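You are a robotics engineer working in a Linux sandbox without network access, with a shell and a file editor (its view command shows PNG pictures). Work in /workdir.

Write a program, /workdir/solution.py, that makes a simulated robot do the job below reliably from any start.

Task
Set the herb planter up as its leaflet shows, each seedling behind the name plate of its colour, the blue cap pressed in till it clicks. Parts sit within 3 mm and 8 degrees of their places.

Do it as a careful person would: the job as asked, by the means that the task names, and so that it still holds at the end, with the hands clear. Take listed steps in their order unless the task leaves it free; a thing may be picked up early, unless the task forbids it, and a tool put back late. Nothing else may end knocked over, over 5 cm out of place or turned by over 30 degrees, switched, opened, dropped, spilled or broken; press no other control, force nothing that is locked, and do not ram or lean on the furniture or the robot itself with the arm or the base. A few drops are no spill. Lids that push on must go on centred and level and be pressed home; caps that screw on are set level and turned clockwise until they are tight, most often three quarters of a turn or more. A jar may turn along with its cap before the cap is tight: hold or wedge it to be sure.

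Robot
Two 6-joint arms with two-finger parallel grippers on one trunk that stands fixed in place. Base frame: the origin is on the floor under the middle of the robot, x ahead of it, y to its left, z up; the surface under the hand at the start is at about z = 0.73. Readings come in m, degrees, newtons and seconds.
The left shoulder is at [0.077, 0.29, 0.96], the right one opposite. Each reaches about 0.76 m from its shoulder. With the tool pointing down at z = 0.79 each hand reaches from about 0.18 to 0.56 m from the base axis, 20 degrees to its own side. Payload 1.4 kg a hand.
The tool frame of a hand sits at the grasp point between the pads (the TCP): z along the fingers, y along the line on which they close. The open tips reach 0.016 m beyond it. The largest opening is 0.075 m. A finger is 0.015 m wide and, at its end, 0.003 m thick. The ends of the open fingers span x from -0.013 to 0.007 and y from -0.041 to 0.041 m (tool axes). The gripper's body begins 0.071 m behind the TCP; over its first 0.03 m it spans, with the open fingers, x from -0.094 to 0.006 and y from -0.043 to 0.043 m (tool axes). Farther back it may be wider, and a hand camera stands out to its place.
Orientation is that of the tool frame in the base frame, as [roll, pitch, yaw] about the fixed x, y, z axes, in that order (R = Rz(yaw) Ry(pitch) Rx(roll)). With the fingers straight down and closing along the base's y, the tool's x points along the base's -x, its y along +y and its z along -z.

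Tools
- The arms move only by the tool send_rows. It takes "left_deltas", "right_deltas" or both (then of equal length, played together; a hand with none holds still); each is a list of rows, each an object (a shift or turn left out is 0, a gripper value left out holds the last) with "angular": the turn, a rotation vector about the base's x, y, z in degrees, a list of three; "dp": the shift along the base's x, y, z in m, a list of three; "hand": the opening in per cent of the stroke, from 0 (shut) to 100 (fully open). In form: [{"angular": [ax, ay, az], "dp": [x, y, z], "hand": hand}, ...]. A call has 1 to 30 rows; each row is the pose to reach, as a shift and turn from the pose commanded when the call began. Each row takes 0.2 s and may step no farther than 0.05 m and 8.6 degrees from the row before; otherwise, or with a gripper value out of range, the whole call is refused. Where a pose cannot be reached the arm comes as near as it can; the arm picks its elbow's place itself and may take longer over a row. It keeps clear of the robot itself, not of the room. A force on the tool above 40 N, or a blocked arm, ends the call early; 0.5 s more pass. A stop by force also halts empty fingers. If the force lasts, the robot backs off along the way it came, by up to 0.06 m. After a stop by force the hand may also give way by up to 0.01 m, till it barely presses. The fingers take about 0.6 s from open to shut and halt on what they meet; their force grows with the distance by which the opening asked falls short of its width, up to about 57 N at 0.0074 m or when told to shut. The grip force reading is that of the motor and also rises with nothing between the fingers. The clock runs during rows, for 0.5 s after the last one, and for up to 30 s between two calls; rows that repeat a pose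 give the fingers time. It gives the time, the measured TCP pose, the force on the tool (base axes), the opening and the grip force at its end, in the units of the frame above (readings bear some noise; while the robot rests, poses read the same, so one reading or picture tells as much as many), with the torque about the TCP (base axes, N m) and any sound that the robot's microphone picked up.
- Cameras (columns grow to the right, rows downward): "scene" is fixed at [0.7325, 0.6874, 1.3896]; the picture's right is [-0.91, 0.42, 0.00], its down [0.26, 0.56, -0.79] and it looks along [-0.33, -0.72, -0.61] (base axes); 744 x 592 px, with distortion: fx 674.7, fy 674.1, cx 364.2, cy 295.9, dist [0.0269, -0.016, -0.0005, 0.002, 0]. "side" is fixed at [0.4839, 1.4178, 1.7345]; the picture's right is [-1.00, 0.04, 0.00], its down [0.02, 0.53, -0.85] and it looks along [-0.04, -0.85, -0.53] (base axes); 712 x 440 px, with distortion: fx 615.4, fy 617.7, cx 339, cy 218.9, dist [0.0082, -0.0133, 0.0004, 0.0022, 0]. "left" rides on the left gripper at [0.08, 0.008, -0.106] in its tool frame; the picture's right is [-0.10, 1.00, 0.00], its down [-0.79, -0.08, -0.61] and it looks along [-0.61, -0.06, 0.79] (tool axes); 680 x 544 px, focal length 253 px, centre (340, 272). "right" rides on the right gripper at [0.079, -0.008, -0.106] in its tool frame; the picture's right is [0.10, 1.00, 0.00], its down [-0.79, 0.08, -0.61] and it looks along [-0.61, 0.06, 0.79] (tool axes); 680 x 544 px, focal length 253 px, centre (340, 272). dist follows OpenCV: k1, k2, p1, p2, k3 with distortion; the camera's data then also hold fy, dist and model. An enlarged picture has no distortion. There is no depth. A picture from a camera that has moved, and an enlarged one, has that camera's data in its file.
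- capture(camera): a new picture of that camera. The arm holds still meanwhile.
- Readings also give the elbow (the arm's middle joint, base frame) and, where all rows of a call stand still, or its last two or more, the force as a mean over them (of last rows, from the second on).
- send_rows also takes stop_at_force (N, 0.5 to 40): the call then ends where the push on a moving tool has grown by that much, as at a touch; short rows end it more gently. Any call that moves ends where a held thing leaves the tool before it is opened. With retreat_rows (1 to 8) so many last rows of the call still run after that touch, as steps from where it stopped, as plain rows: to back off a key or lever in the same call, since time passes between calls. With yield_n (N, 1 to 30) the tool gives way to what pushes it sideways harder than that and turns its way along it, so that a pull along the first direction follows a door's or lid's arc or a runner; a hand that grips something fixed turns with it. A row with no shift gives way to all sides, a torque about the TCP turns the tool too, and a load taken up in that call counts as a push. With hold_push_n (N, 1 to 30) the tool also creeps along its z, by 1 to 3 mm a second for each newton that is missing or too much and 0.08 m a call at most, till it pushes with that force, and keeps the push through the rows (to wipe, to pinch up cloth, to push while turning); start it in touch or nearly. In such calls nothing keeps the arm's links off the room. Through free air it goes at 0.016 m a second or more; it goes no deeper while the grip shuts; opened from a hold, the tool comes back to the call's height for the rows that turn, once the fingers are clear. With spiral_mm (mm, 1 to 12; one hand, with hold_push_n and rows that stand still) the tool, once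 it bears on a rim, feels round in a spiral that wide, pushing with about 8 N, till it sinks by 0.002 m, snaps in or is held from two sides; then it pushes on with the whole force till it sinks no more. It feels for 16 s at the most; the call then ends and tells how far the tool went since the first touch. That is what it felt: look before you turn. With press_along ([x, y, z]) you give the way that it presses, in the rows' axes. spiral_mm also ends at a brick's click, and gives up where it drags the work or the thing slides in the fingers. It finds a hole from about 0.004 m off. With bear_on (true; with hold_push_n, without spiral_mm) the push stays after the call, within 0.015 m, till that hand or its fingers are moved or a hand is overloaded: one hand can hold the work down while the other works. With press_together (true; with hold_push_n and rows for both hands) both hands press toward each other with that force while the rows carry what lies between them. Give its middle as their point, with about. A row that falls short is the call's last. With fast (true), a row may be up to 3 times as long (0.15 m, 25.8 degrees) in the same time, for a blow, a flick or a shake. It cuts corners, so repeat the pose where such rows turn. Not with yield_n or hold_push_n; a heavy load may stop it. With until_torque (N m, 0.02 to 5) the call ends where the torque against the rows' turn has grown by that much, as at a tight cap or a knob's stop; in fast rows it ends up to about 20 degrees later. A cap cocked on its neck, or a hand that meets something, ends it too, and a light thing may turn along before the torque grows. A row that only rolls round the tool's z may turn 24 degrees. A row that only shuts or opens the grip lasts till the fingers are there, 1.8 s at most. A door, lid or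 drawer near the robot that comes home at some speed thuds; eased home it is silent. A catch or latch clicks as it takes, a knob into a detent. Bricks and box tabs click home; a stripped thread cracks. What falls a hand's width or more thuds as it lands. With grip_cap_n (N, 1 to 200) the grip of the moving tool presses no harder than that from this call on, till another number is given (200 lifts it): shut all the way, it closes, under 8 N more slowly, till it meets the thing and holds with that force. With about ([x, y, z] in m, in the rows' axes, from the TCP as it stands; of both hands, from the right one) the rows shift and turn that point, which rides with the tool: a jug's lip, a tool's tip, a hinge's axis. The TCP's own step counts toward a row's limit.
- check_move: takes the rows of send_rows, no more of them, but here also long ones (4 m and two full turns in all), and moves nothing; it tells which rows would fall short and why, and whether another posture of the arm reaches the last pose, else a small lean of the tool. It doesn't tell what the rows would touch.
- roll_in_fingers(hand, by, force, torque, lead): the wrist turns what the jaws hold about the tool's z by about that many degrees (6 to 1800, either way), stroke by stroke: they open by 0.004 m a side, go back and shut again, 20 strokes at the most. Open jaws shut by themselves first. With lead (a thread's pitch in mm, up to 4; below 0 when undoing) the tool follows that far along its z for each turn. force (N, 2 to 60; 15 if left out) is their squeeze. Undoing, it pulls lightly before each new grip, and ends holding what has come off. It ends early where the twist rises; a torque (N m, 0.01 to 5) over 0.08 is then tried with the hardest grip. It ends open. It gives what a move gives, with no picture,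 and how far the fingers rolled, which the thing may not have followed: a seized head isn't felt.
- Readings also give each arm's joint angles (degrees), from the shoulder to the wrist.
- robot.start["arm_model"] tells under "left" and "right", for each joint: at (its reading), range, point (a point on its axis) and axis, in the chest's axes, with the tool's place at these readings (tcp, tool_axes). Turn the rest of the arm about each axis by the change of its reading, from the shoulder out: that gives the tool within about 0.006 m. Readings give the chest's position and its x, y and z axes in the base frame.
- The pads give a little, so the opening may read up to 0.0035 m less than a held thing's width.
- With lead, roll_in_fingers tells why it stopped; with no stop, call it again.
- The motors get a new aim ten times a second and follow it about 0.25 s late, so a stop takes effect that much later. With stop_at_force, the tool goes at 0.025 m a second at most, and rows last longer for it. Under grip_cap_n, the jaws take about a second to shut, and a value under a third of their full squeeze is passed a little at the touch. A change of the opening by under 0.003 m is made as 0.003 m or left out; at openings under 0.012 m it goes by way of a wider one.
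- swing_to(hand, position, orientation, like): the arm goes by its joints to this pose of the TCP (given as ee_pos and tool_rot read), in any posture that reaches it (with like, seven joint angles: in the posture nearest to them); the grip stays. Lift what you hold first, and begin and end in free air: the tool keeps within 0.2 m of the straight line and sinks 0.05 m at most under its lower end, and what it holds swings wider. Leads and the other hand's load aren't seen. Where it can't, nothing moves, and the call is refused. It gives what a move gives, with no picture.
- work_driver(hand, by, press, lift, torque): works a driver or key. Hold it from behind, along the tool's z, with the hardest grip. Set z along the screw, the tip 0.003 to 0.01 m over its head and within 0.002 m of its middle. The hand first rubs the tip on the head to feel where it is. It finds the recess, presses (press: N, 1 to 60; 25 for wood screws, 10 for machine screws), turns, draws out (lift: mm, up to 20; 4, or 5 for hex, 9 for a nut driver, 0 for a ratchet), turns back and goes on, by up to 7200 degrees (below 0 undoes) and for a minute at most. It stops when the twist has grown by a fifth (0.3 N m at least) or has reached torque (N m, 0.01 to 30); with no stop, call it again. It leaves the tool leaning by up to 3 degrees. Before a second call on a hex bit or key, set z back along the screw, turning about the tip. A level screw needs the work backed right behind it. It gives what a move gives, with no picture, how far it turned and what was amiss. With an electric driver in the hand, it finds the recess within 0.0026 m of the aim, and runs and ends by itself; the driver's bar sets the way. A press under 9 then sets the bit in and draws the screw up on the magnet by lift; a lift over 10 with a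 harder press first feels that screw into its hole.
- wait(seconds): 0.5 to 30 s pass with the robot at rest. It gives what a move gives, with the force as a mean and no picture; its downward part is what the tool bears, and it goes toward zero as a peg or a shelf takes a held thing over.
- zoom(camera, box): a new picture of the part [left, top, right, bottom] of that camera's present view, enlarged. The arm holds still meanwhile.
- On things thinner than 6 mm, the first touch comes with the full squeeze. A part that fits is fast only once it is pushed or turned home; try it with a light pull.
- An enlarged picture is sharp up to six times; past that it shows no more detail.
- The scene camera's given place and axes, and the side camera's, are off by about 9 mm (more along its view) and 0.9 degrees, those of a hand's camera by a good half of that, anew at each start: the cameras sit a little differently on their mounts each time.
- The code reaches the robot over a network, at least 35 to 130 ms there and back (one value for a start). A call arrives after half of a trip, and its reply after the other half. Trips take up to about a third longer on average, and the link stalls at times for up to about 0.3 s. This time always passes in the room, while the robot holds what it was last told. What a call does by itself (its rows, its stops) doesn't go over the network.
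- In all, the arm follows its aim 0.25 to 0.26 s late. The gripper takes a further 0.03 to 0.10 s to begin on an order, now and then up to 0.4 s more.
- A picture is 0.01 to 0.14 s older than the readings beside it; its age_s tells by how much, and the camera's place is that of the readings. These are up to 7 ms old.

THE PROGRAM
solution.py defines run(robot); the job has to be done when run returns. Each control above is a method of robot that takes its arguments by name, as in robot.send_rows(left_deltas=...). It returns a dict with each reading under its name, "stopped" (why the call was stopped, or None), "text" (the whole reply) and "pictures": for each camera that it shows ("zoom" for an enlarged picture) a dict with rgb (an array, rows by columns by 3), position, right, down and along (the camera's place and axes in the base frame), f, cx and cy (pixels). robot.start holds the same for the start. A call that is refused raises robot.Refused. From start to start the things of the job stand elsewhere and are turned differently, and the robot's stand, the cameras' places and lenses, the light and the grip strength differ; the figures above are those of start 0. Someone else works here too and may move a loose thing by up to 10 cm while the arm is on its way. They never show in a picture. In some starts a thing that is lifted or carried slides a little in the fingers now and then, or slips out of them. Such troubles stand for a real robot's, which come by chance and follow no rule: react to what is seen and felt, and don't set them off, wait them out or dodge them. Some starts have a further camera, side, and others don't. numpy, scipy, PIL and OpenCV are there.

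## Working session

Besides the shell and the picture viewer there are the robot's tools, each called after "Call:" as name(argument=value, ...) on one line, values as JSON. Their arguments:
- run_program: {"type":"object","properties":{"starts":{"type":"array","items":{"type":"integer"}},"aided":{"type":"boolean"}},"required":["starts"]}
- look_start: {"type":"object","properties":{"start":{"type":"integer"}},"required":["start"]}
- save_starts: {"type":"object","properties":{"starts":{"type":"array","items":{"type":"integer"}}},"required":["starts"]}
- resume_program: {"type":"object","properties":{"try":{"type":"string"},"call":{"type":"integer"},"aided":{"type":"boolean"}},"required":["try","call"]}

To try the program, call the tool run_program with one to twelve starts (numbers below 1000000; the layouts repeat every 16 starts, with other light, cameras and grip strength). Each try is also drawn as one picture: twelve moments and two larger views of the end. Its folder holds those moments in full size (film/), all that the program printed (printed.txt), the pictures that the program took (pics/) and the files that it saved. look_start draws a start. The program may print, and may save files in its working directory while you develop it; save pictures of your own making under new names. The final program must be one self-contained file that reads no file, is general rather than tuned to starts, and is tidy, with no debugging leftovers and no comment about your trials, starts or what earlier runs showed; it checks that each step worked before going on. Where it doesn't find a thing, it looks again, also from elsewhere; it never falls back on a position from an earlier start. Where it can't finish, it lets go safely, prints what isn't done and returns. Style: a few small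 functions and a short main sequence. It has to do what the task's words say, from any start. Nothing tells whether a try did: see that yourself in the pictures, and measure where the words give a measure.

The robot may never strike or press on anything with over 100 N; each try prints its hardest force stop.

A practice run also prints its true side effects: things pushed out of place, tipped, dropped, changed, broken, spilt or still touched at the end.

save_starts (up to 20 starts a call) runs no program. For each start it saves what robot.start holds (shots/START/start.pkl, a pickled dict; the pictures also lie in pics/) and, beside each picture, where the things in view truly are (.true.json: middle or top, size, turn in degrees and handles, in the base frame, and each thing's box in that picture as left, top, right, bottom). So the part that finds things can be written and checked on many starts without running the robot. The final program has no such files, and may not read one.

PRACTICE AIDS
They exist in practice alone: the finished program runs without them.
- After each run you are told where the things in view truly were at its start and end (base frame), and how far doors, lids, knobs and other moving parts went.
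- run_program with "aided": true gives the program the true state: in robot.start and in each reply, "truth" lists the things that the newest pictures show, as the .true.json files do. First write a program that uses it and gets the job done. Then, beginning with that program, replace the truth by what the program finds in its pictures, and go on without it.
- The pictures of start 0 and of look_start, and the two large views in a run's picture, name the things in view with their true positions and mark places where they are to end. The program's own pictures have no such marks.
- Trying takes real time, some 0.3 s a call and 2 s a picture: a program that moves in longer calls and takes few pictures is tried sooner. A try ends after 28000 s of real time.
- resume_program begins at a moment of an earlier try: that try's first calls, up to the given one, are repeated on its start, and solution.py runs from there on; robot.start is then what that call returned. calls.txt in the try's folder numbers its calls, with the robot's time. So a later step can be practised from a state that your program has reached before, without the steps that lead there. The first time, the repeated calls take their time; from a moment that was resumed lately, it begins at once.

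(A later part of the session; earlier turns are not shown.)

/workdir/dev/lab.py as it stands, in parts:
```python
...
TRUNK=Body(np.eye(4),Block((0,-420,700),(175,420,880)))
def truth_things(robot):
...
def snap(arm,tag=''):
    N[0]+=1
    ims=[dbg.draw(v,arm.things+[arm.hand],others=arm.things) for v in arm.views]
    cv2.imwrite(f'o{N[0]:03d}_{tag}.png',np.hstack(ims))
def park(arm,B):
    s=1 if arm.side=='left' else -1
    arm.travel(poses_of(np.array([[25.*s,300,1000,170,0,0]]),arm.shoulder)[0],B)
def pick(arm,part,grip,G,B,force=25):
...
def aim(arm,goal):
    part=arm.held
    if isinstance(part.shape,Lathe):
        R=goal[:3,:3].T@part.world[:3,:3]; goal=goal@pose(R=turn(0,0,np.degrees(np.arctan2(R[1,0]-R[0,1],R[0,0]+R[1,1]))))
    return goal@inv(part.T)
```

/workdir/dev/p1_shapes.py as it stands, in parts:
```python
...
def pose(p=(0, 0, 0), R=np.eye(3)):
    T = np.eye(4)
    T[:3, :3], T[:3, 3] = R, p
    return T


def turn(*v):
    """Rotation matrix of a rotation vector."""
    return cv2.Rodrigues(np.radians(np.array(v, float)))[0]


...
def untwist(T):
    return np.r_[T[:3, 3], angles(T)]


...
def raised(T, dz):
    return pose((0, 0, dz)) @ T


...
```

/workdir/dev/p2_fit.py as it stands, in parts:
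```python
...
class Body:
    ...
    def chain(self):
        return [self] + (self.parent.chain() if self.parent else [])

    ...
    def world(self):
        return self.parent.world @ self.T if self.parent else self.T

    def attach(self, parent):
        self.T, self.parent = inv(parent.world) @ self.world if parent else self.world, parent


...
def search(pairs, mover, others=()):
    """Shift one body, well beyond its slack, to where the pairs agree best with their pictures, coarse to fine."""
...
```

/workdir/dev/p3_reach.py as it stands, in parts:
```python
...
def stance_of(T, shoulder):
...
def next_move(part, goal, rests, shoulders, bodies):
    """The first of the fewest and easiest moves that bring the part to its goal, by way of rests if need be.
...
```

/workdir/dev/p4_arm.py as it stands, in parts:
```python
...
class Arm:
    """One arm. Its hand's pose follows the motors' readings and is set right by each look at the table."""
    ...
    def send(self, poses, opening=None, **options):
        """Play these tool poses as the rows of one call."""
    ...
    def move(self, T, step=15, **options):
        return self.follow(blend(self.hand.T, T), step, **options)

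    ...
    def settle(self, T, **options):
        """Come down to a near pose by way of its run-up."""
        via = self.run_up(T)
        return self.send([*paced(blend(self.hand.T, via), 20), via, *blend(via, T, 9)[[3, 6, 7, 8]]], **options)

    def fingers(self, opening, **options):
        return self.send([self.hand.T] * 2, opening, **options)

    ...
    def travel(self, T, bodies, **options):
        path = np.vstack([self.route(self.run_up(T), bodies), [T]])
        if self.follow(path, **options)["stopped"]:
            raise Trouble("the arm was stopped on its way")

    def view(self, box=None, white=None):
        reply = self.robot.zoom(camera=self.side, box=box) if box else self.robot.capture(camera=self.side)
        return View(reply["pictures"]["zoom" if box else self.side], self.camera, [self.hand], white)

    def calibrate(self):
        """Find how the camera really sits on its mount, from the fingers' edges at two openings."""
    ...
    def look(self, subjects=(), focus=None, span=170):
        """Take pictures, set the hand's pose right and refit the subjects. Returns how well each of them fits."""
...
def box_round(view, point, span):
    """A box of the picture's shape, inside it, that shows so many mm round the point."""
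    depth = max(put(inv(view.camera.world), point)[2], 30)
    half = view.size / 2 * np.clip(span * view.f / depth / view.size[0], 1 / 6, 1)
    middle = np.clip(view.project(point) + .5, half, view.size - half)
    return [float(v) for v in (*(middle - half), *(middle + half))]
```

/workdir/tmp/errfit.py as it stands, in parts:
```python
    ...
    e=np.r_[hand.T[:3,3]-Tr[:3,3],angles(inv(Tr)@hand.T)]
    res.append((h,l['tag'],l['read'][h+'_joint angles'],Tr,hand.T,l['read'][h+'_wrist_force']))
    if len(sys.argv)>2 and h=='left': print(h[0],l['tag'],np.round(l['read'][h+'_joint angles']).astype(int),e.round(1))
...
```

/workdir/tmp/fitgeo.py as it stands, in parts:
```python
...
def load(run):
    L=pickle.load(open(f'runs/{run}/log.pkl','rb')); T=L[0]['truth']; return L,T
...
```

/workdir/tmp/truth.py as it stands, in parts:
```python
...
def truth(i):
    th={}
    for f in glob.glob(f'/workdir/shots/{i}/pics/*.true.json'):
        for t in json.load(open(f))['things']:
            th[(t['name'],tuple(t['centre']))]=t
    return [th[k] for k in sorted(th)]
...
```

```bash
cd /workdir; cat dev/p2_fit.py
```

```text
from p1_shapes import *
# ---------------------------------------------------------------- fitting shapes to pictures


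class Body:
    """A thing, hand or camera: a pose on the table or on a parent body, and how far a fit may shift it."""

    def __init__(self, T, shape=None, parent=None, slack=0, name="", colour=None):
        self.T, self.shape, self.parent, self.name, self.colour = T, shape, parent, name, colour
        self.slack = np.zeros(6) + slack

    def chain(self):
        return [self] + (self.parent.chain() if self.parent else [])

    @property
    def world(self):
        return self.parent.world @ self.T if self.parent else self.T

    def attach(self, parent):
        self.T, self.parent = inv(parent.world) @ self.world if parent else self.world, parent


class View:
    """A picture without distortion, the camera that took it, and the bodies that may hide things in it."""

    def __init__(self, picture, camera=None, hiders=(), white=None):
        self.rgb, self.f = picture["rgb"], picture["f"]
        self.centre = np.array([picture["cx"], picture["cy"]]) - .5
        if "dist" in picture:
            K = np.array([[self.f, 0, self.centre[0]], [0, self.f, self.centre[1]], [0, 0, 1]])
            lens = K.copy()
            lens[1, 1] = picture["fy"]
            self.rgb = cv2.undistort(self.rgb, lens, np.array(picture["dist"]), None, K)
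        self.size = np.array(self.rgb.shape[1::-1])
        self.log = np.log(cv2.GaussianBlur(self.rgb.astype(np.float32), (0, 0), .8) + 25)
        self.camera, self.hiders = camera or Body(camera_pose(picture)), list(hiders)
        self.white, self.pyramid = table_colour(self.rgb) if white is None else white, []

    def maps(self, level):
        """Evidence for edges in eight directions and for each colour, halved in size `level` times."""
        if not self.pyramid:
            self.pyramid.append(np.array(edge_maps(self.log) + colour_maps(self.rgb / self.white)))
        while len(self.pyramid) <= level:
            self.pyramid.append(np.array([cv2.pyrDown(m) for m in self.pyramid[-1]]))
        return self.pyramid[level]

    def evidence(self, Q, kinds, level):
        """What the maps of these kinds hold where the camera sees the points Q."""
        maps, uv = self.maps(level), self.pixels(Q)
        u, v = np.moveaxis(np.clip(uv / 2 ** level + .5, 0, np.array(maps.shape[:0:-1]) - 1).astype(int), -1, 0)
        return np.minimum(maps[kinds, v, u] * np.where(kinds < 8, 1.4 ** level, 1), 1)

    def pixels(self, Q):
        return Q[..., :2] / np.maximum(Q[..., 2:], 1) * self.f + self.centre

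    def project(self, P):
        return self.pixels(put(inv(self.camera.world), P))

    def inside(self, uv, border=4):
        return (uv > border).all(-1) & (uv < self.size - 1 - border).all(-1)


HUES = {"purple": (268, 30, .17), "green": (135, 40, .15), "yellow": (50, 10, .33), "blue": (218, 16, .22),
        "red": (357, 16, .28), "wood": (31, 10, .2), "cream": (50, 30, .035)}
COLOURS = [*HUES, "black"]


def table_colour(rgb):
    pixels = rgb[::4, ::4].reshape(-1, 3)
    return np.median(pixels[pixels.min(1) >= np.percentile(pixels.min(1), 85)], 0).astype(np.float32)


def colour_maps(balanced):
    hue, sat, value = cv2.split(cv2.cvtColor(cv2.GaussianBlur(balanced, (0, 0), .8), cv2.COLOR_RGB2HSV))
    maps = [np.clip(3 - 2.5 * np.abs((hue - h + 180) % 360 - 180) / width, 0, 1) * np.clip(2.5 * sat / s - 2, 0, 1)
            for h, width, s in HUES.values()]
    maps[-1] *= np.clip((.24 - sat) * 15, 0, 1)
    return maps + [np.clip((.46 - value) * 8, 0, 1) * np.clip((.42 - sat) * 8, 0, 1)]


def edge_maps(log):
    gx, gy = cv2.Sobel(log, -1, 1, 0) / 8, cv2.Sobel(log, -1, 0, 1) / 8
    xx, xy, yy = (cv2.GaussianBlur(cv2.transform(m, np.ones((1, 3))), (0, 0), .7) for m in (gx * gx, gx * gy, gy * gy))
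    strength, direction = np.sqrt(xx + yy), np.arctan2(2 * xy, xx - yy)
    crest = np.clip((strength - .008) * 40, 0, 1) * np.clip(3 * strength / (cv2.dilate(strength, np.ones((5, 5))) + 1e-6) - 1.5, 0, 1)
    return [crest * np.clip(2.2 * np.cos(direction - k * np.pi / 4) - 1, 0, 1) for k in range(8)]


def camera_pose(picture):
    axes = np.array([picture["right"], picture["down"], picture["along"]]).T
    return pose(1000 * np.array(picture["position"]), Rotation.from_matrix(axes).as_matrix())


def hidden(P, eye, shape, margin):
    """Which points the shape hides from the eye, all in the shape's frame."""
    length = norm(eye - P)
    ray = (eye - P) / length[:, None] + 1e-9
    cuts = np.stack([(shape.lo - 2 - P) / ray, (shape.hi + 2 - P) / ray])
    t, end = np.maximum(cuts.min(0).max(1), 1.), np.minimum(cuts.max(0).min(1), length - 5)
    result, live = np.zeros(len(P), bool), np.flatnonzero(t < end)
    while len(live):
        steps = t[live, None] + np.arange(12) * 1.3
        d = shape.dist(P[live, None] + steps[..., None] * ray[live, None])
        result[live] = ((d < np.minimum(margin, .4 * steps - 1.5).clip(-.25)) & (steps < end[live, None])).any(1)
        t[live] = steps[:, -1] + np.maximum(1.3, .7 * d[:, -1])
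        live = live[~result[live] & (t[live] < end[live])]
    return result


def in_sight(view, body, P, others):
    """Which of the body's points show in the view."""
    eye, W = view.camera.world[:3, 3], put(body.world, P)
    seen = view.inside(view.project(W)) & (put(inv(view.camera.world), W)[:, 2] > 20)
    for other in [body] + [b for b in [*view.hiders, *others] if b is not body]:
        back = inv(other.world)
        if seen.any():
            seen[seen] = ~hidden(put(back, W[seen]), put(back, eye), other.shape, -.25 if other is body else 1.2)
    return seen


def edge_samples(view, body):
    """The body's edge points in the camera frame, their pixels and the edges' normals in the picture."""
    T = inv(view.camera.world) @ body.world
    E = body.shape.edges(inv(T)[:3, 3])
    Q = put(T, E[:, :3])
    uv = view.pixels(Q)
    along = view.pixels(Q + E[:, 3:] @ T[:3, :3].T) - uv
    return E[:, :3], Q, uv, along[:, ::-1] * (1, -1) / (norm(along)[:, None] + 1e-9)


def find_edges(view, uv, normal, reach):
    """The offset of the likeliest edge along each normal, and how clear it is."""
    s = np.arange(-reach - 1, reach + 1.01, .5)
    profile = 0
    for k in (-2.4, -1.2, 0, 1.2, 2.4):
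        at = (uv[:, None] + s[:, None] * normal[:, None] + k * normal[:, None, ::-1] * (1, -1)).astype(np.float32)
        profile += cv2.remap(view.log, at[..., 0], at[..., 1], cv2.INTER_CUBIC, borderMode=cv2.BORDER_REPLICATE) / 5
    g, s = norm(profile[:, 2:] - profile[:, :-2]), s[2:-2]
    a, b, c = g[:, :-2], g[:, 1:-1], g[:, 2:]
    merit = ((b >= a) & (b > c)) * np.sqrt(np.minimum(b, .25)) * np.exp(-(s / reach) ** 2)
    best = np.arange(len(uv)), merit.argmax(1)
    a, b, c = a[best], b[best], c[best]
    offset = s[best[1]] + .25 * np.clip((a - c) / np.minimum(a - 2 * b + c, -1e-9), -1, 1)
    return offset, np.clip((b - .015) / .05, 0, 1) * (merit[best] > 0)


def pixel_slopes(view, body, Q, normal, free):
    """How each edge sample moves along its normal as the free bodies shift and turn."""
    pull = view.f / Q[:, 2:] * np.c_[normal, -(normal * Q[:, :2]).sum(1) / Q[:, 2]]
    J = np.zeros((len(Q), len(free), 6))
    for k, b in enumerate(free):
        sign = (b in body.chain()) - (b in view.camera.chain())
        if sign:
            T = inv(b.world) @ view.camera.world
            local = pull @ T[:3, :3].T
            J[:, k] = sign * np.c_[local, np.radians(np.cross(put(T, Q), local))]
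    return J.reshape(len(Q), -1)


def fit(pairs, others=(), reaches=(8, 5, 3, 2, 2), kept=None):
    """Shift every body that has slack until the edges of the (view, body) pairs lie on those of the pictures.

    If some are named as kept, the rest go back to where they were.
    Returns for each pair how many edge samples are in sight and what share of them agrees.
    """
    free = list({id(b): b for v, body in pairs for b in v.camera.chain() + body.chain() if b.slack.any()}.values())
    origin, stiffness = [b.T for b in free], np.maximum(np.ravel([b.slack for b in free]), 1e-4) ** -2.
    seen = {}
    for round_, reach in enumerate(reaches):
        rows = {}
        for k, (view, body) in enumerate(pairs):
            P, Q, uv, normal = edge_samples(view, body)
            if round_ in (0, len(reaches) - 2):
                seen[k] = in_sight(view, body, P, others)
            if seen[k].any():
                Q, uv, normal = Q[seen[k]], uv[seen[k]], normal[seen[k]]
                rows[k] = (pixel_slopes(view, body, Q, normal, free), *find_edges(view, uv, normal, reach))
        if not rows or not free:
            break
        J, offset, clear = (np.concatenate(column) for column in zip(*rows.values()))
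        x, dx = np.ravel([untwist(inv(T) @ b.T) for T, b in zip(origin, free)]), np.zeros(J.shape[1])
        for sharpness in (2, 2.4, 2.8, 3.2, 3.6):
            w = clear / (1 + ((offset - J @ dx) * sharpness / reach) ** 2) ** 2 / max(1, reach / 3) ** 2
            dx = np.linalg.solve(J.T @ (J * w[:, None]) + np.diag(stiffness), J.T @ (w * offset) - stiffness * x)
        for b, step in zip(free, dx.reshape(-1, 6)):
            b.T = b.T @ twist(step)
    for b, T in zip(free, origin):
        b.T = b.T if kept is None or b in kept else T
    return [(len(rows[k][1]), np.mean((np.abs(rows[k][1]) < 1.2) * rows[k][2])) if k in rows else (0, 0.)
            for k in range(len(pairs))]


def marks(view, body, others, most):
    """Points of the body that show, in the camera frame, with the kind of evidence that each should meet."""
    P, Q, _, normal = edge_samples(view, body)
    kinds = np.round(np.arctan2(normal[:, 1], normal[:, 0]) * 8 / np.pi).astype(int) % 8
    found = [(Q, kinds, in_sight(view, body, P, others))]
    if body.colour:
        P = body.shape.painted
        found.append((put(inv(view.camera.world) @ body.world, P), np.full(len(P), 8 + COLOURS.index(body.colour)),
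                      in_sight(view, body, P, others)))
    picks = [np.flatnonzero(seen) for _, _, seen in found]
    picks = [k[np.linspace(0, len(k) - 1, min(len(k), n)).astype(int)] for k, n in zip(picks, (most, most // 2))]
    return (np.concatenate([column[i][k] for column, k in zip(found, picks)]) for i in (0, 1))


def twists(X):
    T = np.tile(np.eye(4), (len(X), 1, 1))
    T[:, :3, :3], T[:, :3, 3] = Rotation.from_rotvec(X[:, 3:], degrees=True).as_matrix(), X[:, :3]
    return T


def shifted(view, mover, Q, changes):
    """The camera-frame points Q after each of these changes to the mover."""
    A = inv(view.camera.world) @ mover.world
    T = (A @ (np.linalg.inv(changes) if mover in view.camera.chain() else changes) @ inv(A)).astype(np.float32)
    return Q.astype(np.float32) @ T[:, :3, :3].transpose(0, 2, 1) + T[:, None, :3, 3]


def search(pairs, mover, others=()):
    """Shift one body, well beyond its slack, to where the pairs agree best with their pictures, coarse to fine."""
    found = [(view, *marks(view, body, others, 400 // len(pairs) + 20)) for view, body in pairs]
    found = [entry for entry in found if len(entry[1])]
    if not found:
        return
    probes = twists(np.vstack([np.zeros(6), np.diag(mover.slack) / 10]))
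    moves = np.hstack([view.pixels(shifted(view, mover, Q, probes)).reshape(7, -1) for view, Q, _ in found])
    metric = 100 * (moves[1:] - moves[0]) @ (moves[1:] - moves[0]).T / moves.shape[1]
    top = int(np.clip(np.log2(np.sqrt(np.trace(metric))) - .5, 1, 4))
    random = np.random.default_rng(0)
    X = random.normal(size=(2000, 6)) * random.uniform(.3, 1.8, (2000, 1)) * (mover.slack > 0)
    for level in [*np.repeat(range(top, 0, -1), 2), 0, 0]:
        changes = twists(X * mover.slack)
        score = np.hstack([view.evidence(shifted(view, mover, Q, changes), kinds, level) for view, Q, kinds in found])
        X = X[np.argsort(.002 * (X ** 2).sum(1) - score.mean(1))[:30]]
        steps = random.multivariate_normal(np.zeros(6), np.linalg.inv(metric * 3 / 4 ** level + 2 * np.eye(6)), 600)
        X = np.vstack([X, np.tile(X, (20, 1)) + steps * (mover.slack > 0)])
    mover.T = mover.T @ twist(X[0] * mover.slack)
```

```bash
cd /workdir; cat dev/p3_reach.py; cat dev/p4_arm.py
```

```text
from p2_fit import *
# ---------------------------------------------------------------- what an arm can reach
# A stance is (bearing, radius) of the wrist about the shoulder, the height of the TCP, and the
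# hand's pitch, sideways tilt and roll. Paths that are straight in these terms go round the trunk.

UPPER_ARM, FOREARM, WRIST_LINK, WRIST_TO_TCP = 264, 252.3, 73.7, np.array([44, 0, 166.7])


def stance_of(T, shoulder):
    x, z = T[..., :3, 0], T[..., :3, 2]
    wrist = T[..., :3, 3] - T[..., :3, :3] @ WRIST_TO_TCP - shoulder
    bearing = np.arctan2(wrist[..., 1], wrist[..., 0])
    c, s = np.cos(bearing), np.sin(bearing)
    pitch = np.arctan2(z[..., 0] * c + z[..., 1] * s, z[..., 2]) % (2 * np.pi)
    unrolled = np.stack([np.cos(pitch) * c, np.cos(pitch) * s, -np.sin(pitch)], -1)
    roll = np.arctan2((np.cross(unrolled, x) * z).sum(-1), (unrolled * x).sum(-1))
    tilt = np.arcsin(np.clip(z[..., 0] * s - z[..., 1] * c, -1, 1))
    return np.stack([np.degrees(bearing), norm(wrist[..., :2]), T[..., 2, 3], *np.degrees([pitch, tilt, roll])], -1)


def poses_of(stances, shoulder):
    bearing, radius, height = np.radians(stances[:, 0]), stances[:, 1], stances[:, 2]
    T = np.tile(np.eye(4), (len(stances), 1, 1))
    T[:, :3, :3] = (Rotation.from_euler("z", bearing[:, None]) * Rotation.from_euler("YXZ", stances[:, 3:], degrees=True)).as_matrix()
    T[:, :3, 3] = shoulder + T[:, :3, :3] @ WRIST_TO_TCP + radius[:, None] * np.c_[np.cos(bearing), np.sin(bearing), 0 * radius]
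    T[:, 2, 3] = height
    return T


def leeway(T, shoulder):
    """How many mm the arm could still stretch at these poses, and how many degrees its joints have left."""
    _, radius, _, pitch, tilt, roll = np.moveaxis(stance_of(T, shoulder), -1, 0)
    out = radius - 20 - WRIST_LINK * np.sin(np.radians(pitch))
    up = T[..., 2, 3] - T[..., 2, :3] @ WRIST_TO_TCP - shoulder[2] - WRIST_LINK * np.cos(np.radians(pitch))
    span = np.hypot(out, up)
    bend = np.arccos(np.clip((span ** 2 - UPPER_ARM ** 2 - FOREARM ** 2) / (2 * UPPER_ARM * FOREARM), -1, 1))
    lift = np.arctan2(out, up) - np.arctan2(FOREARM * np.sin(bend), UPPER_ARM + FOREARM * np.cos(bend))
    wrist = pitch - np.degrees(lift + bend) - 13.8
    return UPPER_ARM + FOREARM - span, np.min([88 - abs(wrist), 70 - abs(tilt), 118 - abs(roll), (radius - 185) / 3], 0)


def puts(poses, P):
    return P @ poses[:, :3, :3].transpose(0, 2, 1) + poses[:, None, :3, 3]


def clearances(P, bodies, most=25):
    """How near each cloud of points comes to the table and to each body: an array of clouds by obstacles."""
    found, flat = [P[..., 2].min(1) - TABLE], P.reshape(-1, 3)
    for body in bodies:
        corners = put(body.world, grid(*zip(body.shape.lo, body.shape.hi)))
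        near = np.flatnonzero(flat[:, 2] < corners[:, 2].max() + most)
        near = near[(np.abs(flat[near] - corners.mean(0)) < np.ptp(corners, axis=0) / 2 + most).all(1)]
        d = np.full(len(flat), float(most))
        d[near] = body.shape.dist(put(inv(body.world), flat[near]))
        found.append(d.reshape(P.shape[:2]).min(1))
    return np.array(found).T


def shortfall(value, least, ample):
    """A cost that is nothing from an ample value on and rules out a value under the least."""
    return np.where(value < least, 1000, 3 * np.clip((ample - value) / (ample - least), 0, 1) ** 2)


def pose_costs(poses, shoulder, opening, bodies):
    """How awkward it is to come down to each of these tool poses with the fingers open."""
    stretch, joints = np.minimum(leeway(poses, shoulder), leeway(raised(poses, 50), shoulder))
    cost = shortfall(stretch, 1, 30) + shortfall(joints, 4, 16) + (stance_of(poses, shoulder)[:, 4:] ** 2) @ (3e-4, 4e-5)
    hand, fine = Hand(opening), cost < 1000
    for points, least, ample in ((hand.bulk, 3, 20), (hand.fingers, .5, 7)):
        if fine.any():
            swept = np.hstack([puts(raised(poses[fine], dz), points) for dz in (0, 14, 30)])
            cost[fine] += shortfall(clearances(swept, bodies), least, ample).sum(1)
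            fine = cost < 1000
    return cost


# ---------------------------------------------------------------- choosing grips


class Grip:
    """A way to hold a part: tool poses in the part's frame that its symmetry makes equal.

    The fingers reach so deep past the point (x, 0), and their tips come down to the height `low`.
    """

    def __init__(self, x, low, spins, lean, depth, width, cost=0):
        T = pose(R=turn(0, 180 - lean, 0)) @ pose((.32 * depth - 2.5, 0, depth - 15.5))
        T = raised(T, low - put(T, Hand(0).fingers)[:, 2].min())
        self.poses = np.array([pose((x, 0, 0), turn(0, 0, spin)) @ T for spin in spins])
        self.width, self.opening, self.cost = width, min(75, width + 24), cost + (lean / 35) ** 2


def round_grips(width, *kinds):
    return [Grip(0, low, range(0, 360, 12), lean, depth, width, cost) for low, depth, cost, leans in kinds for lean in leans]


LEANS, STEEP = (-24, -12, 0, 10, 18, 25, 31, 36, 41, 46, 51), (51, 55, 58, 61, 63, 65, 67)
GRIPS = {
    PLATE: [Grip(0, 18, [spin], lean, 10, 4) for spin in (0, 180) for lean in (-36, *LEANS)],
    LID: [Grip(x, 4, [spin], lean, 7, 58, ((x - 7) / 70) ** 2)
          for x in (-100, -60, -25, 7, 40, 70, 105) for spin in (0, 180) for lean in LEANS]
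    + [Grip(x, 4, [spin], lean, 7, 22, 1 + (x / 55) ** 2) for x in (-124, -60, 4) for spin in (90, 270) for lean in LEANS],
    CUP: round_grips(51.4, (32, 9, 0, LEANS + STEEP), (34, 6, 1.5, STEEP), (36, 4, 4, STEEP)),
    POT: round_grips(32, (37, 9, 0, LEANS + STEEP), (40, 6, 1.5, STEEP), (43, 4, 4, STEEP)),
    CAP: round_grips(27, (10, 6, 0, LEANS)),
    STICK: round_grips(16, (54, 7, 0, LEANS)),
}


def grip_costs(part, T, shoulders, bodies, final=False):
    """For each arm and grip, the cost of holding the part at the pose T, and the best of the equal tool poses."""
    bodies = [b for b in bodies if b is not part and norm(b.world[:2, 3] - T[:2, 3]) < 450] + [Body(T, part.shape)]
    costs = np.array([[pose_costs(T @ grip.poses, shoulder, grip.width + 12 if final else grip.opening, bodies)
                       for grip in GRIPS[part.shape]] for shoulder in shoulders])
    return costs.min(2) + [grip.cost / 2 for grip in GRIPS[part.shape]], costs.argmin(2)


def next_move(part, goal, rests, shoulders, bodies):
    """The first of the fewest and easiest moves that bring the part to its goal, by way of rests if need be.

    Returns the arm's number, the grip, the tool pose in the part's frame and where the part goes; or None.
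    """
    stops = [goal, part.world]
    tables = [grip_costs(part, T, shoulders, bodies, T is goal) for T in stops]
    if (tables[0][0] + tables[1][0]).min() > 9:
        stops += rests
        tables += [grip_costs(part, T, shoulders, bodies) for T in rests]
    costs = np.array([table[0] for table in tables])
    hops = (costs[:, None] + costs).min((2, 3)) + 5 + 1000 * np.eye(len(stops))
    to_go = np.r_[0, np.full(len(stops) - 1, 1000.)]
    for _ in range(3):
        to_go = np.minimum(to_go, (hops + to_go).min(1))
    stop = (hops[1] + to_go).argmin()
    if hops[1, stop] + to_go[stop] < 1000:
        arm, k = np.unravel_index((costs[1] + costs[stop]).argmin(), costs.shape[1:])
        return arm, GRIPS[part.shape][k], GRIPS[part.shape][k].poses[tables[1][1][arm, k]], stops[stop], to_go[1]
from p3_reach import *
# ---------------------------------------------------------------- moving and looking with an arm


class Trouble(Exception):
    """A step did not work out."""


def blend(A, B, n=12):
    """Poses along the straight way from A to B."""
    s = np.linspace(0, 1, n)[:, None]
    path = twists(np.c_[A[:3, 3] + s * (B - A)[:3, 3], s * angles(B[:3, :3] @ A[:3, :3].T)])
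    path[:, :3, :3] = path[:, :3, :3] @ A[:3, :3]
    return path


def difference(A, B):
    """The shift and the turn, in base axes, that take the pose A to the pose B."""
    return (B[..., :3, 3] - A[:3, 3],
            Rotation.from_matrix(B[..., :3, :3] @ A[:3, :3].T).as_rotvec(degrees=True))


def paced(path, step):
    """Poses of the path, one for each row, that start and end gently and are at most a step apart."""
    gaps = [max(norm(shift) / step, norm(spin) / 7) for shift, spin in map(difference, path, path[1:])]
    way, picked, at = np.r_[0, np.cumsum(gaps)] + np.arange(len(path)) * 1e-9, [], 0
    while at < way[-1] - 1e-6 or not picked:
        at = min(way[-1], at + min(1, .3 + .6 * at, .15 + .5 * (way[-1] - at)))
        k = min(np.interp(at, way, range(len(path))), len(path) - 1.000001)
        picked.append(blend(path[int(k)], path[int(k) + 1], 101)[round(100 * (k % 1))])
    return np.array(picked)


class Arm:
    """One arm. Its hand's pose follows the motors' readings and is set right by each look at the table."""

    def __init__(self, robot, side, things):
        self.robot, self.side, self.things, self.held = robot, side, things, None
        self.shoulder = np.array([60, 300 if side == "left" else -300, 960.])
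        self.read = self.reading(robot.start)
        self.hand = Body(self.read, Hand(75), slack=(6, 6, 6, 2, 2, 2))
        self.camera = Body(inv(self.read) @ camera_pose(robot.start["pictures"][side]), parent=self.hand)

    def reading(self, reply):
        R = Rotation.from_euler("xyz", reply[self.side + "_tool_rot"], degrees=True).as_matrix()
        return pose(1000 * np.array(reply[self.side + "_ee_pos"]), R)

    def send(self, poses, opening=None, **options):
        """Play these tool poses as the rows of one call."""
        rows = [{"dp": list(shift / 1000), "angular": list(spin)} for shift, spin in zip(*difference(self.hand.T, np.array(poses)))]
        if opening is not None:
            rows = [{**row, "hand": float(np.clip(opening / .75, 0, 100))} for row in rows]
        reply = self.robot.send_rows(**{self.side + "_deltas": rows}, **options)
        shift, spin = difference(self.read, self.reading(reply))
        self.hand.T = pose(self.hand.T[:3, 3] + shift, turn(*spin) @ self.hand.T[:3, :3])
        self.read, self.gap = self.reading(reply), 1000 * reply[self.side + "_finger_gap"]
        self.hand.shape = Hand(self.gap)
        return reply

    def follow(self, path, step=35, **options):
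        poses = paced(path, step)
        for rows in np.array_split(poses, (len(poses) + 29) // 30):
            reply = self.send(rows, **options)
            if reply["stopped"]:
                break
        return reply

    def move(self, T, step=15, **options):
        return self.follow(blend(self.hand.T, T), step, **options)

    def run_up(self, T):
        """A pose a little above and beside this one. Coming from there, every joint's friction acts the same way."""
        return poses_of(stance_of(T, self.shoulder)[None] + (.6, 1, 11, 0, 1.7, 2.4), self.shoulder)[0]

    def settle(self, T, **options):
        """Come down to a near pose by way of its run-up."""
        via = self.run_up(T)
        return self.send([*paced(blend(self.hand.T, via), 20), via, *blend(via, T, 9)[[3, 6, 7, 8]]], **options)

    def fingers(self, opening, **options):
        return self.send([self.hand.T] * 2, opening, **options)

    def route(self, T, bodies):
        """The lowest clear way up, round the trunk and down to the pose."""
        ends = stance_of(np.array([self.hand.T, T]), self.shoulder)
        points = np.vstack([self.hand.shape.skin] + ([put(self.held.T, self.held.shape.skin)] if self.held else []))
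        best = None
        for height in np.arange(ends[:, 2].min(), TABLE + 300, 15):
            tops = np.array([np.r_[end[:2], max(height, end[2]), end[3:]] for end in ends])
            stances = np.vstack([np.linspace(a, b, n, endpoint=False) for a, b, n in
                                 ((ends[0], tops[0], 6), (*tops, 40), (tops[1], ends[1], 6))])
            for _ in range(4):
                stances[1:, 1] -= np.clip(2 - leeway(poses_of(stances[1:], self.shoulder), self.shoulder)[0], 0, None)
            path = np.vstack([poses_of(stances, self.shoulder), [T]])
            room = clearances(puts(path[6:47], points), [b for b in bodies if b is not self.held]).min()
            if not best or room > best[0] + 1:
                best = room, path
            if room > 18:
                break
        return best[1]

    def travel(self, T, bodies, **options):
        path = np.vstack([self.route(self.run_up(T), bodies), [T]])
        if self.follow(path, **options)["stopped"]:
            raise Trouble("the arm was stopped on its way")

    def view(self, box=None, white=None):
        reply = self.robot.zoom(camera=self.side, box=box) if box else self.robot.capture(camera=self.side)
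        return View(reply["pictures"]["zoom" if box else self.side], self.camera, [self.hand], white)

    def calibrate(self):
        """Find how the camera really sits on its mount, from the fingers' edges at two openings."""
        pairs, mount = [], Body(self.camera.T, slack=(3, 3, 6, .4, .4, .4))
        for opening in (26, 75):
            self.fingers(opening)
            view = self.view([240., 190., 440., 350.])
            view.camera, view.hiders = mount, []
            pairs.append((view, Body(np.eye(4), self.hand.shape)))
        search(pairs, mount)
        fit(pairs)
        self.camera.T = mount.T

    def look(self, subjects=(), focus=None, span=170):
        """Take pictures, set the hand's pose right and refit the subjects. Returns how well each of them fits."""
        views = [self.view()]
        if focus is not None:
            views.append(self.view(box_round(views[0], focus, span), views[0].white))
        standing = [b for b in self.things if self.hand not in b.chain()]
        search([(views[0], b) for b in standing], self.hand, self.things)
        fit([(views[0], b) for b in standing], self.things, (4, 3, 2), [self.hand])
        for body in subjects:
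            search([(view, body) for view in views], body, self.things)
        pairs = [(view, b) for view in views for b in self.things]
        scores = fit(pairs, self.things, (4, 3, 2, 2), [self.hand, *subjects])
        self.views = views
        return {b: scores[len(pairs) - len(self.things) + k] for k, b in enumerate(self.things)}


def box_round(view, point, span):
    """A box of the picture's shape, inside it, that shows so many mm round the point."""
    depth = max(put(inv(view.camera.world), point)[2], 30)
    half = view.size / 2 * np.clip(span * view.f / depth / view.size[0], 1 / 6, 1)
    middle = np.clip(view.project(point) + .5, half, view.size - half)
    return [float(v) for v in (*(middle - half), *(middle + half))]
```

```bash
cd /workdir; cat dev/lab.py dev/dbg.py dev/exp.py; cat tmp/truth.py tmp/grid.py
```

```text
import sys,os,pickle,time
sys.path.insert(0,'/workdir/tmp')
from p4_arm import *
import dbg
np.set_printoptions(suppress=True,precision=1,linewidth=160)
TRUNK=Body(np.eye(4),Block((0,-420,700),(175,420,880)))
def truth_things(robot):
    from truth import truth
    start=int(os.getcwd().split('start')[-1].split('_')[0])
    B=dbg.true_bodies(truth(start%16))
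    for b in list(B):
        if b.shape is STICK: B.append(Body(raised(b.T,-6),STAND,name='stand'))
    for b in B:
        b.slack=np.array([2,2,0,0,0,0. if isinstance(b.shape,Lathe) else 1.5])
    return B
N=[0]
def snap(arm,tag=''):
    N[0]+=1
    ims=[dbg.draw(v,arm.things+[arm.hand],others=arm.things) for v in arm.views]
    cv2.imwrite(f'o{N[0]:03d}_{tag}.png',np.hstack(ims))
def park(arm,B):
    s=1 if arm.side=='left' else -1
    arm.travel(poses_of(np.array([[25.*s,300,1000,170,0,0]]),arm.shoulder)[0],B)
def pick(arm,part,grip,G,B,force=25):
    arm.travel(raised(part.world@G,50),B,opening=grip.opening)
    for dz in (50,18,0):
        if dz<50: arm.settle(raised(part.world@G,dz))
        h=arm.hand.T.copy(); p=part.T.copy()
        s=arm.look([part],part.world@G@np.r_[0,0,0,1.] if 0 else (part.world@G)[:3,3])
        print('  pick',dz,s[part][0],round(s[part][1],2),'hand corr',np.r_[difference(h,arm.hand.T)],'part',untwist(inv(p)@part.T),'err',np.r_[difference(part.world@G,arm.hand.T)])
    snap(arm,'pick')
    if norm(difference(part.world@G,arm.hand.T)[0])>1.5: arm.settle(part.world@G)
    r=arm.fingers(0,grip_cap_n=force)
    print('  gap',arm.gap,r[arm.side+'_grasp_force'])
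    part.attach(arm.hand); arm.held=part
    axis=np.abs(G[:3,1])
    part.slack=np.r_[2.5-1.5*axis,1+3*axis] 
    if isinstance(part.shape,Lathe): part.slack=np.array([2,2,2,3,3,0.])
    arm.move(raised(arm.hand.T,45))
    p=part.T.copy(); s=arm.look([part],arm.hand.T[:3,3]); snap(arm,'held')
    print('  held',s[part],untwist(inv(p)@part.T),'vs plan',untwist(G@part.T))
def aim(arm,goal):
    part=arm.held
    if isinstance(part.shape,Lathe):
        R=goal[:3,:3].T@part.world[:3,:3]; goal=goal@pose(R=turn(0,0,np.degrees(np.arctan2(R[1,0]-R[0,1],R[0,0]+R[1,1]))))
    return goal@inv(part.T)
from p2_fit import *
import p2_fit
def draw(view,bodies,scale=1,gain=.65,others=None):
    im=(255*(view.rgb[:,:,::-1]/255.)**gain).astype(np.uint8); im=cv2.resize(im,None,fx=scale,fy=scale,interpolation=cv2.INTER_CUBIC)
    for b in bodies:
        P,Q,uv,n=edge_samples(view,b); k=in_sight(view,b,P,bodies if others is None else others)
        if not k.any(): continue
        off,w=find_edges(view,uv[k],n[k],2)
        for u,o,c in zip(uv[k],off,w):
            cv2.circle(im,tuple(np.int32(((u+.5)*scale-.5)*8)),8,(0,255,0) if abs(o)<1.2 and c>.2 else (0,0,255),-1,cv2.LINE_AA,3)
    return im
def tool(r,h): return pose(np.array(r[h+'_ee_pos'])*1000,Rotation.from_euler('xyz',r[h+'_tool_rot'],degrees=True).as_matrix())
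def true_bodies(T):
    out=[]
    for t in T:
        n=t['name']; s=TROUGH if 'trough' in n else LID if 'lid' in n else CUP if 'cup' in n else POT if 'seedl' in n else PLATE if 'name pl' in n else CAP if 'cap' in n else STICK if n=='dipstick' else JAR if 'jar' in n else None
        if s is None: continue
        W=pose((t['centre'][0]*1000,t['centre'][1]*1000,t['foot_top_z'][0]*1000),turn(0,0,t['yaw']))
        if s is TROUGH: W=W@pose((0,14,0))
        c={'bas':'purple','chi':'green','thy':'yellow','fil':'blue','dip':'red','gro':'black'}.get(n[:3],'wood' if s is LID else 'cream' if s is TROUGH else None)
        out.append(Body(W,s,name=n,colour=c))
        if n=='thyme name plate': out.append(Body(raised(W,-6),RACK,name='rack'))
    return out
from lab import *
def run(robot):
    arms=[Arm(robot,s,[]) for s in ('left','right')]; log=[]
    for a in arms: a.calibrate()
    for a,s in zip(arms,(1,-1)):
        a.travel(pose((345,s*290,1030),turn(0,0,-s*45)@turn(0,180-36,0)),[TRUNK])
    for cam in ('scene','side','left','right'):
        if cam not in robot.start['pictures']: continue
        a=([a for a in arms if a.side==cam]+[None])[0]; extra=dict(hand=a.hand.T.copy(),mount=a.camera.T.copy()) if a else {}
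        p=robot.capture(camera=cam)['pictures'][cam]; log.append(dict(cam=cam,box=None,pic=p,**extra))
        box=box_round(View(p),np.array([470,0,750.]),750)
        log.append(dict(cam=cam,box=box,pic=robot.zoom(camera=cam,box=box)['pictures']['zoom'],**extra))
    pickle.dump(log,open('log.pkl','wb'))
import json,glob,pickle,numpy as np
def truth(i):
    th={}
    for f in glob.glob(f'/workdir/shots/{i}/pics/*.true.json'):
        for t in json.load(open(f))['things']:
            th[(t['name'],tuple(t['centre']))]=t
    return [th[k] for k in sorted(th)]
def start(i): return pickle.load(open(f'/workdir/shots/{i}/start.pkl','rb'))
import cv2, numpy as np, sys
out=sys.argv[1]; n=int(sys.argv[2]); ims=[cv2.imread(f) for f in sys.argv[3:]]
h=max(i.shape[0] for i in ims); w=max(i.shape[1] for i in ims)
ims=[cv2.copyMakeBorder(i,0,h-i.shape[0],0,w-i.shape[1],0) for i in ims]
while len(ims)%n: ims.append(ims[0]*0)
cv2.imwrite(out,np.vstack([np.hstack(ims[i:i+n]) for i in range(0,len(ims),n)]))
```

```bash
cd /workdir; cat > tmp/sv.py <<'E'
import sys,pickle,cv2,numpy as np
for s in sys.argv[1:]:
    log=pickle.load(open(f'/workdir/runs/014_start{s}/log.pkl','rb'))
    print([(l['cam'],l['box'] and np.round(l['box']).tolist(),l['pic']['rgb'].shape) for l in log])
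    ims=[l['pic']['rgb'][:,:,::-1] for l in log if l['box'] or l['cam'] in('left','right')]
    h=max(i.shape[0] for i in ims); w=max(i.shape[1] for i in ims)
    ims=[cv2.copyMakeBorder(i,0,h-i.shape[0],0,w-i.shape[1],0) for i in ims]
    while len(ims)%3: ims.append(ims[0]*0)
    cv2.imwrite(f'tmp/sv{s}.png',np.vstack([np.hstack(ims[i:i+3]) for i in range(0,len(ims),3)]))
E
python3 tmp/sv.py 34 37; python3 -c "
import sys; sys.path.insert(0,'tmp')
from truth import *
for t in truth(2): print(t['name'],t['centre'],t.get('size'),t['yaw'],t['foot_top_z'])
"
```

```text
[('scene', None, (592, 744, 3)), ('scene', [123.0, 123.0, 616.0, 515.0], (590, 744, 3)), ('side', None, (440, 712, 3)), ('side', [143.0, 143.0, 497.0, 361.0], (443, 712, 3)), ('left', None, (544, 680, 3)), ('left', [98.0, 32.0, 476.0, 334.0], (544, 680, 3)), ('right', None, (544, 680, 3)), ('right', [206.0, 34.0, 584.0, 336.0], (544, 680, 3))]
[('scene', None, (592, 744, 3)), ('scene', [122.0, 76.0, 639.0, 488.0], (590, 744, 3)), ('side', None, (440, 712, 3)), ('side', [211.0, 137.0, 473.0, 299.0], (443, 712, 3)), ('left', None, (544, 680, 3)), ('left', [97.0, 32.0, 475.0, 335.0], (544, 680, 3)), ('right', None, (544, 680, 3)), ('right', [205.0, 33.0, 583.0, 335.0], (544, 680, 3))]
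basil name plate [0.346, 0.056, 0.754] [0.044, 0.004, 0.036] -132.0 [0.736, 0.772]
basil seedling [0.355, -0.177, 0.772] [0.032, 0.032, 0.085] 2.0 [0.73, 0.815]
chives name plate [0.445, 0.169, 0.754] [0.044, 0.004, 0.036] -132.0 [0.736, 0.772]
chives seedling [0.314, -0.237, 0.772] [0.032, 0.032, 0.085] -131.0 [0.73, 0.815]
dipstick [0.275, 0.0, 0.77] [0.016, 0.016, 0.068] -147.0 [0.736, 0.804]
dipstick block [0.275, 0.0, 0.744] [0.04, 0.04, 0.028] -147.0 [0.73, 0.758]
filler cap [0.224, -0.044, 0.74] [0.027, 0.027, 0.02] 78.0 [0.73, 0.75]
growing cup [0.605, 0.104, 0.752] [0.051, 0.051, 0.044] -69.0 [0.73, 0.774]
growing cup [0.727, 0.159, 0.752] [0.051, 0.051, 0.044] 47.0 [0.73, 0.774]
growing cup [0.733, 0.061, 0.752] [0.051, 0.051, 0.044] -33.0 [0.73, 0.774]
label rack [0.396, 0.113, 0.738] [0.22, 0.04, 0.016] -132.0 [0.73, 0.746]
planter lid [0.548, -0.139, 0.738] [0.27, 0.058, 0.016] -150.0 [0.73, 0.746]
planter trough [0.464, -0.026, 0.761] [0.28, 0.104, 0.062] -135.0 [0.73, 0.792]
thyme name plate [0.396, 0.113, 0.754] [0.044, 0.004, 0.036] -132.0 [0.736, 0.772]
thyme seedling [0.274, -0.188, 0.772] [0.032, 0.032, 0.085] -122.0 [0.73, 0.815]
wooden tray [0.17, -0.339, 0.747] [0.225, 0.3, 0.035] -135.0 [0.73, 0.765]
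```

View /workdir/tmp/sv34.png

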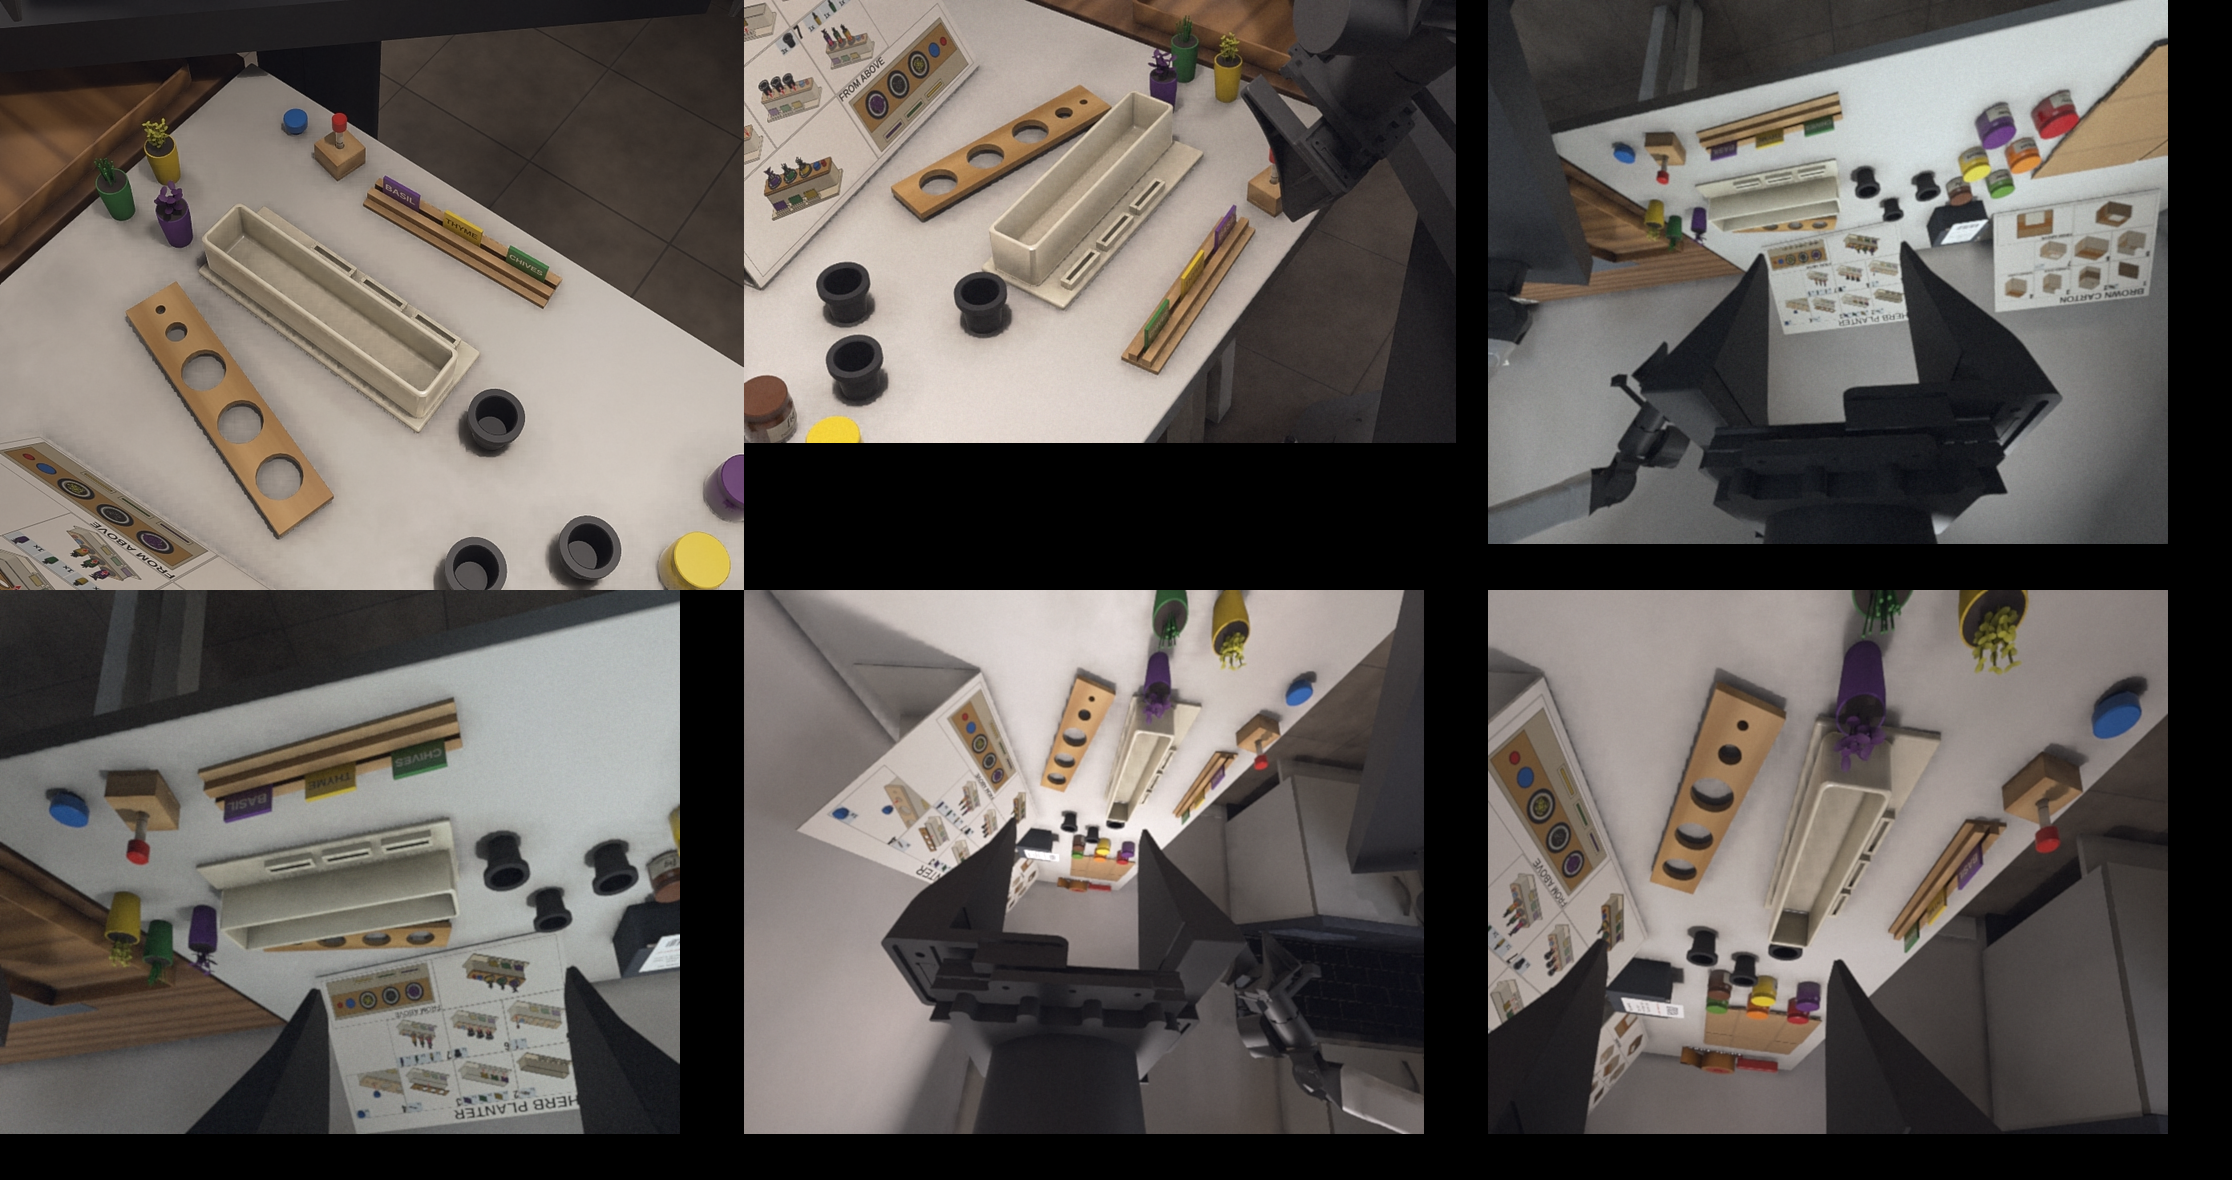

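```bash
cd /workdir
python3 - <<'E'
import re
s=open('/workdir/dev/p4_arm.py').read()
a=s.index('    def look(self'); b=s.index('def box_round')
s=s[:a]+'''    def look(self, subjects=(), focus=None, span=170):
        """Take pictures, set the hand's pose right and refit the subjects. Returns how well each of them fits."""
        views = [self.view()]
        if focus is not None:
            views.append(self.view(box_round(views[0], focus, span), views[0].white))
        standing = [(views[0], b) for b in self.things if self.hand not in b.chain()]
        search(standing, self.hand, self.things)
        fit(standing, self.things, (4, 3, 2), [self.hand])
        pairs = [(view, b) for view in views for b in self.things]
        scores = dict(zip(self.things, fit(pairs, self.things, (7, 5, 3, 2, 2), [self.hand, *subjects])[-len(self.things):]))
        doubtful = [b for b in subjects if scores[b][1] < .6]
        if doubtful:
            for body in doubtful:
                search([(view, body) for view in views], body, self.things)
            scores = dict(zip(self.things, fit(pairs, self.things, (4, 3, 2, 2), [self.hand, *subjects])[-len(self.things):]))
        self.views = views
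        return scores


'''+s[b:]
open('/workdir/dev/p4_arm.py','w').write(s)
E
cat > dev/exp.py <<'E'
from lab import *
def brief(r):
    t=r['text']; keep=[l for l in t.split('\n') if not any(k in l for k in ('_ee_pos','_tool_rot','joint','elbow','chest','torque','clock','finger_gap','grasp_force','wrist_force'))]
    return ' | '.join(keep)[:300]
def run(robot):
    B=truth_things(robot); by={b.name:b for b in B}; trough=by['planter trough']
    arms=[Arm(robot,s,B) for s in ('left','right')]
    for a in arms: a.calibrate()
    for a in arms: park(a,B+[TRUNK])
    for name,x in zip(('basil','chives','thyme'),CUP_X):
        part=by[name+' name plate']; seat=pose((x,SLOT_Y,FLOOR_Z))
        if (trough.world[:3,0]@part.world[:3,0])<0: seat=seat@pose(R=turn(0,0,180))
        k,grip,G,stop,cost=next_move(part,trough.world@seat,[],[a.shoulder for a in arms],B+[TRUNK]); arm=arms[k]
        print(name,arm.side,'cost',round(cost,1),'stance',stance_of(stop@G,arm.shoulder))
        pick(arm,part,grip,G,B+[TRUNK])
        part.slack=part.slack/2
        goal=lambda dz: aim(arm,raised(trough.world@seat,dz))
        rel=lambda: untwist(inv(trough.world@seat)@part.world)
        arm.travel(goal(35),B+[TRUNK])
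        for dz in (35,14,13):
            if dz<35: arm.settle(goal(dz))
            before=rel()
            s=arm.look([trough,part],put(trough.world@seat,np.array([0,0,dz/2+10.])),130)
            print('  over',dz,before,'->',rel(),'q',round(s[trough][1],2),round(s[part][1],2))
        snap(arm,'over')
        if np.abs(rel()[:2]).max()>.5: arm.settle(goal(12))
        print('  start',rel())
        r=arm.send([arm.hand.T]*5,hold_push_n=6,press_along=[0,0,-1],spiral_mm=4)
        print('  spiral',rel(),r[arm.side+'_wrist_force'],brief(r))
        s=arm.look([trough,part],put(trough.world@seat,np.array([0,0,12.])),130); snap(arm,'in')
        print('  seen',rel(),'q',round(s[trough][1],2),round(s[part][1],2))
        arm.fingers(20); part.attach(trough); arm.held=None
        arm.move(raised(arm.hand.T,45))
        park(arm,B+[TRUNK])
E
```

```text
(no output)
```

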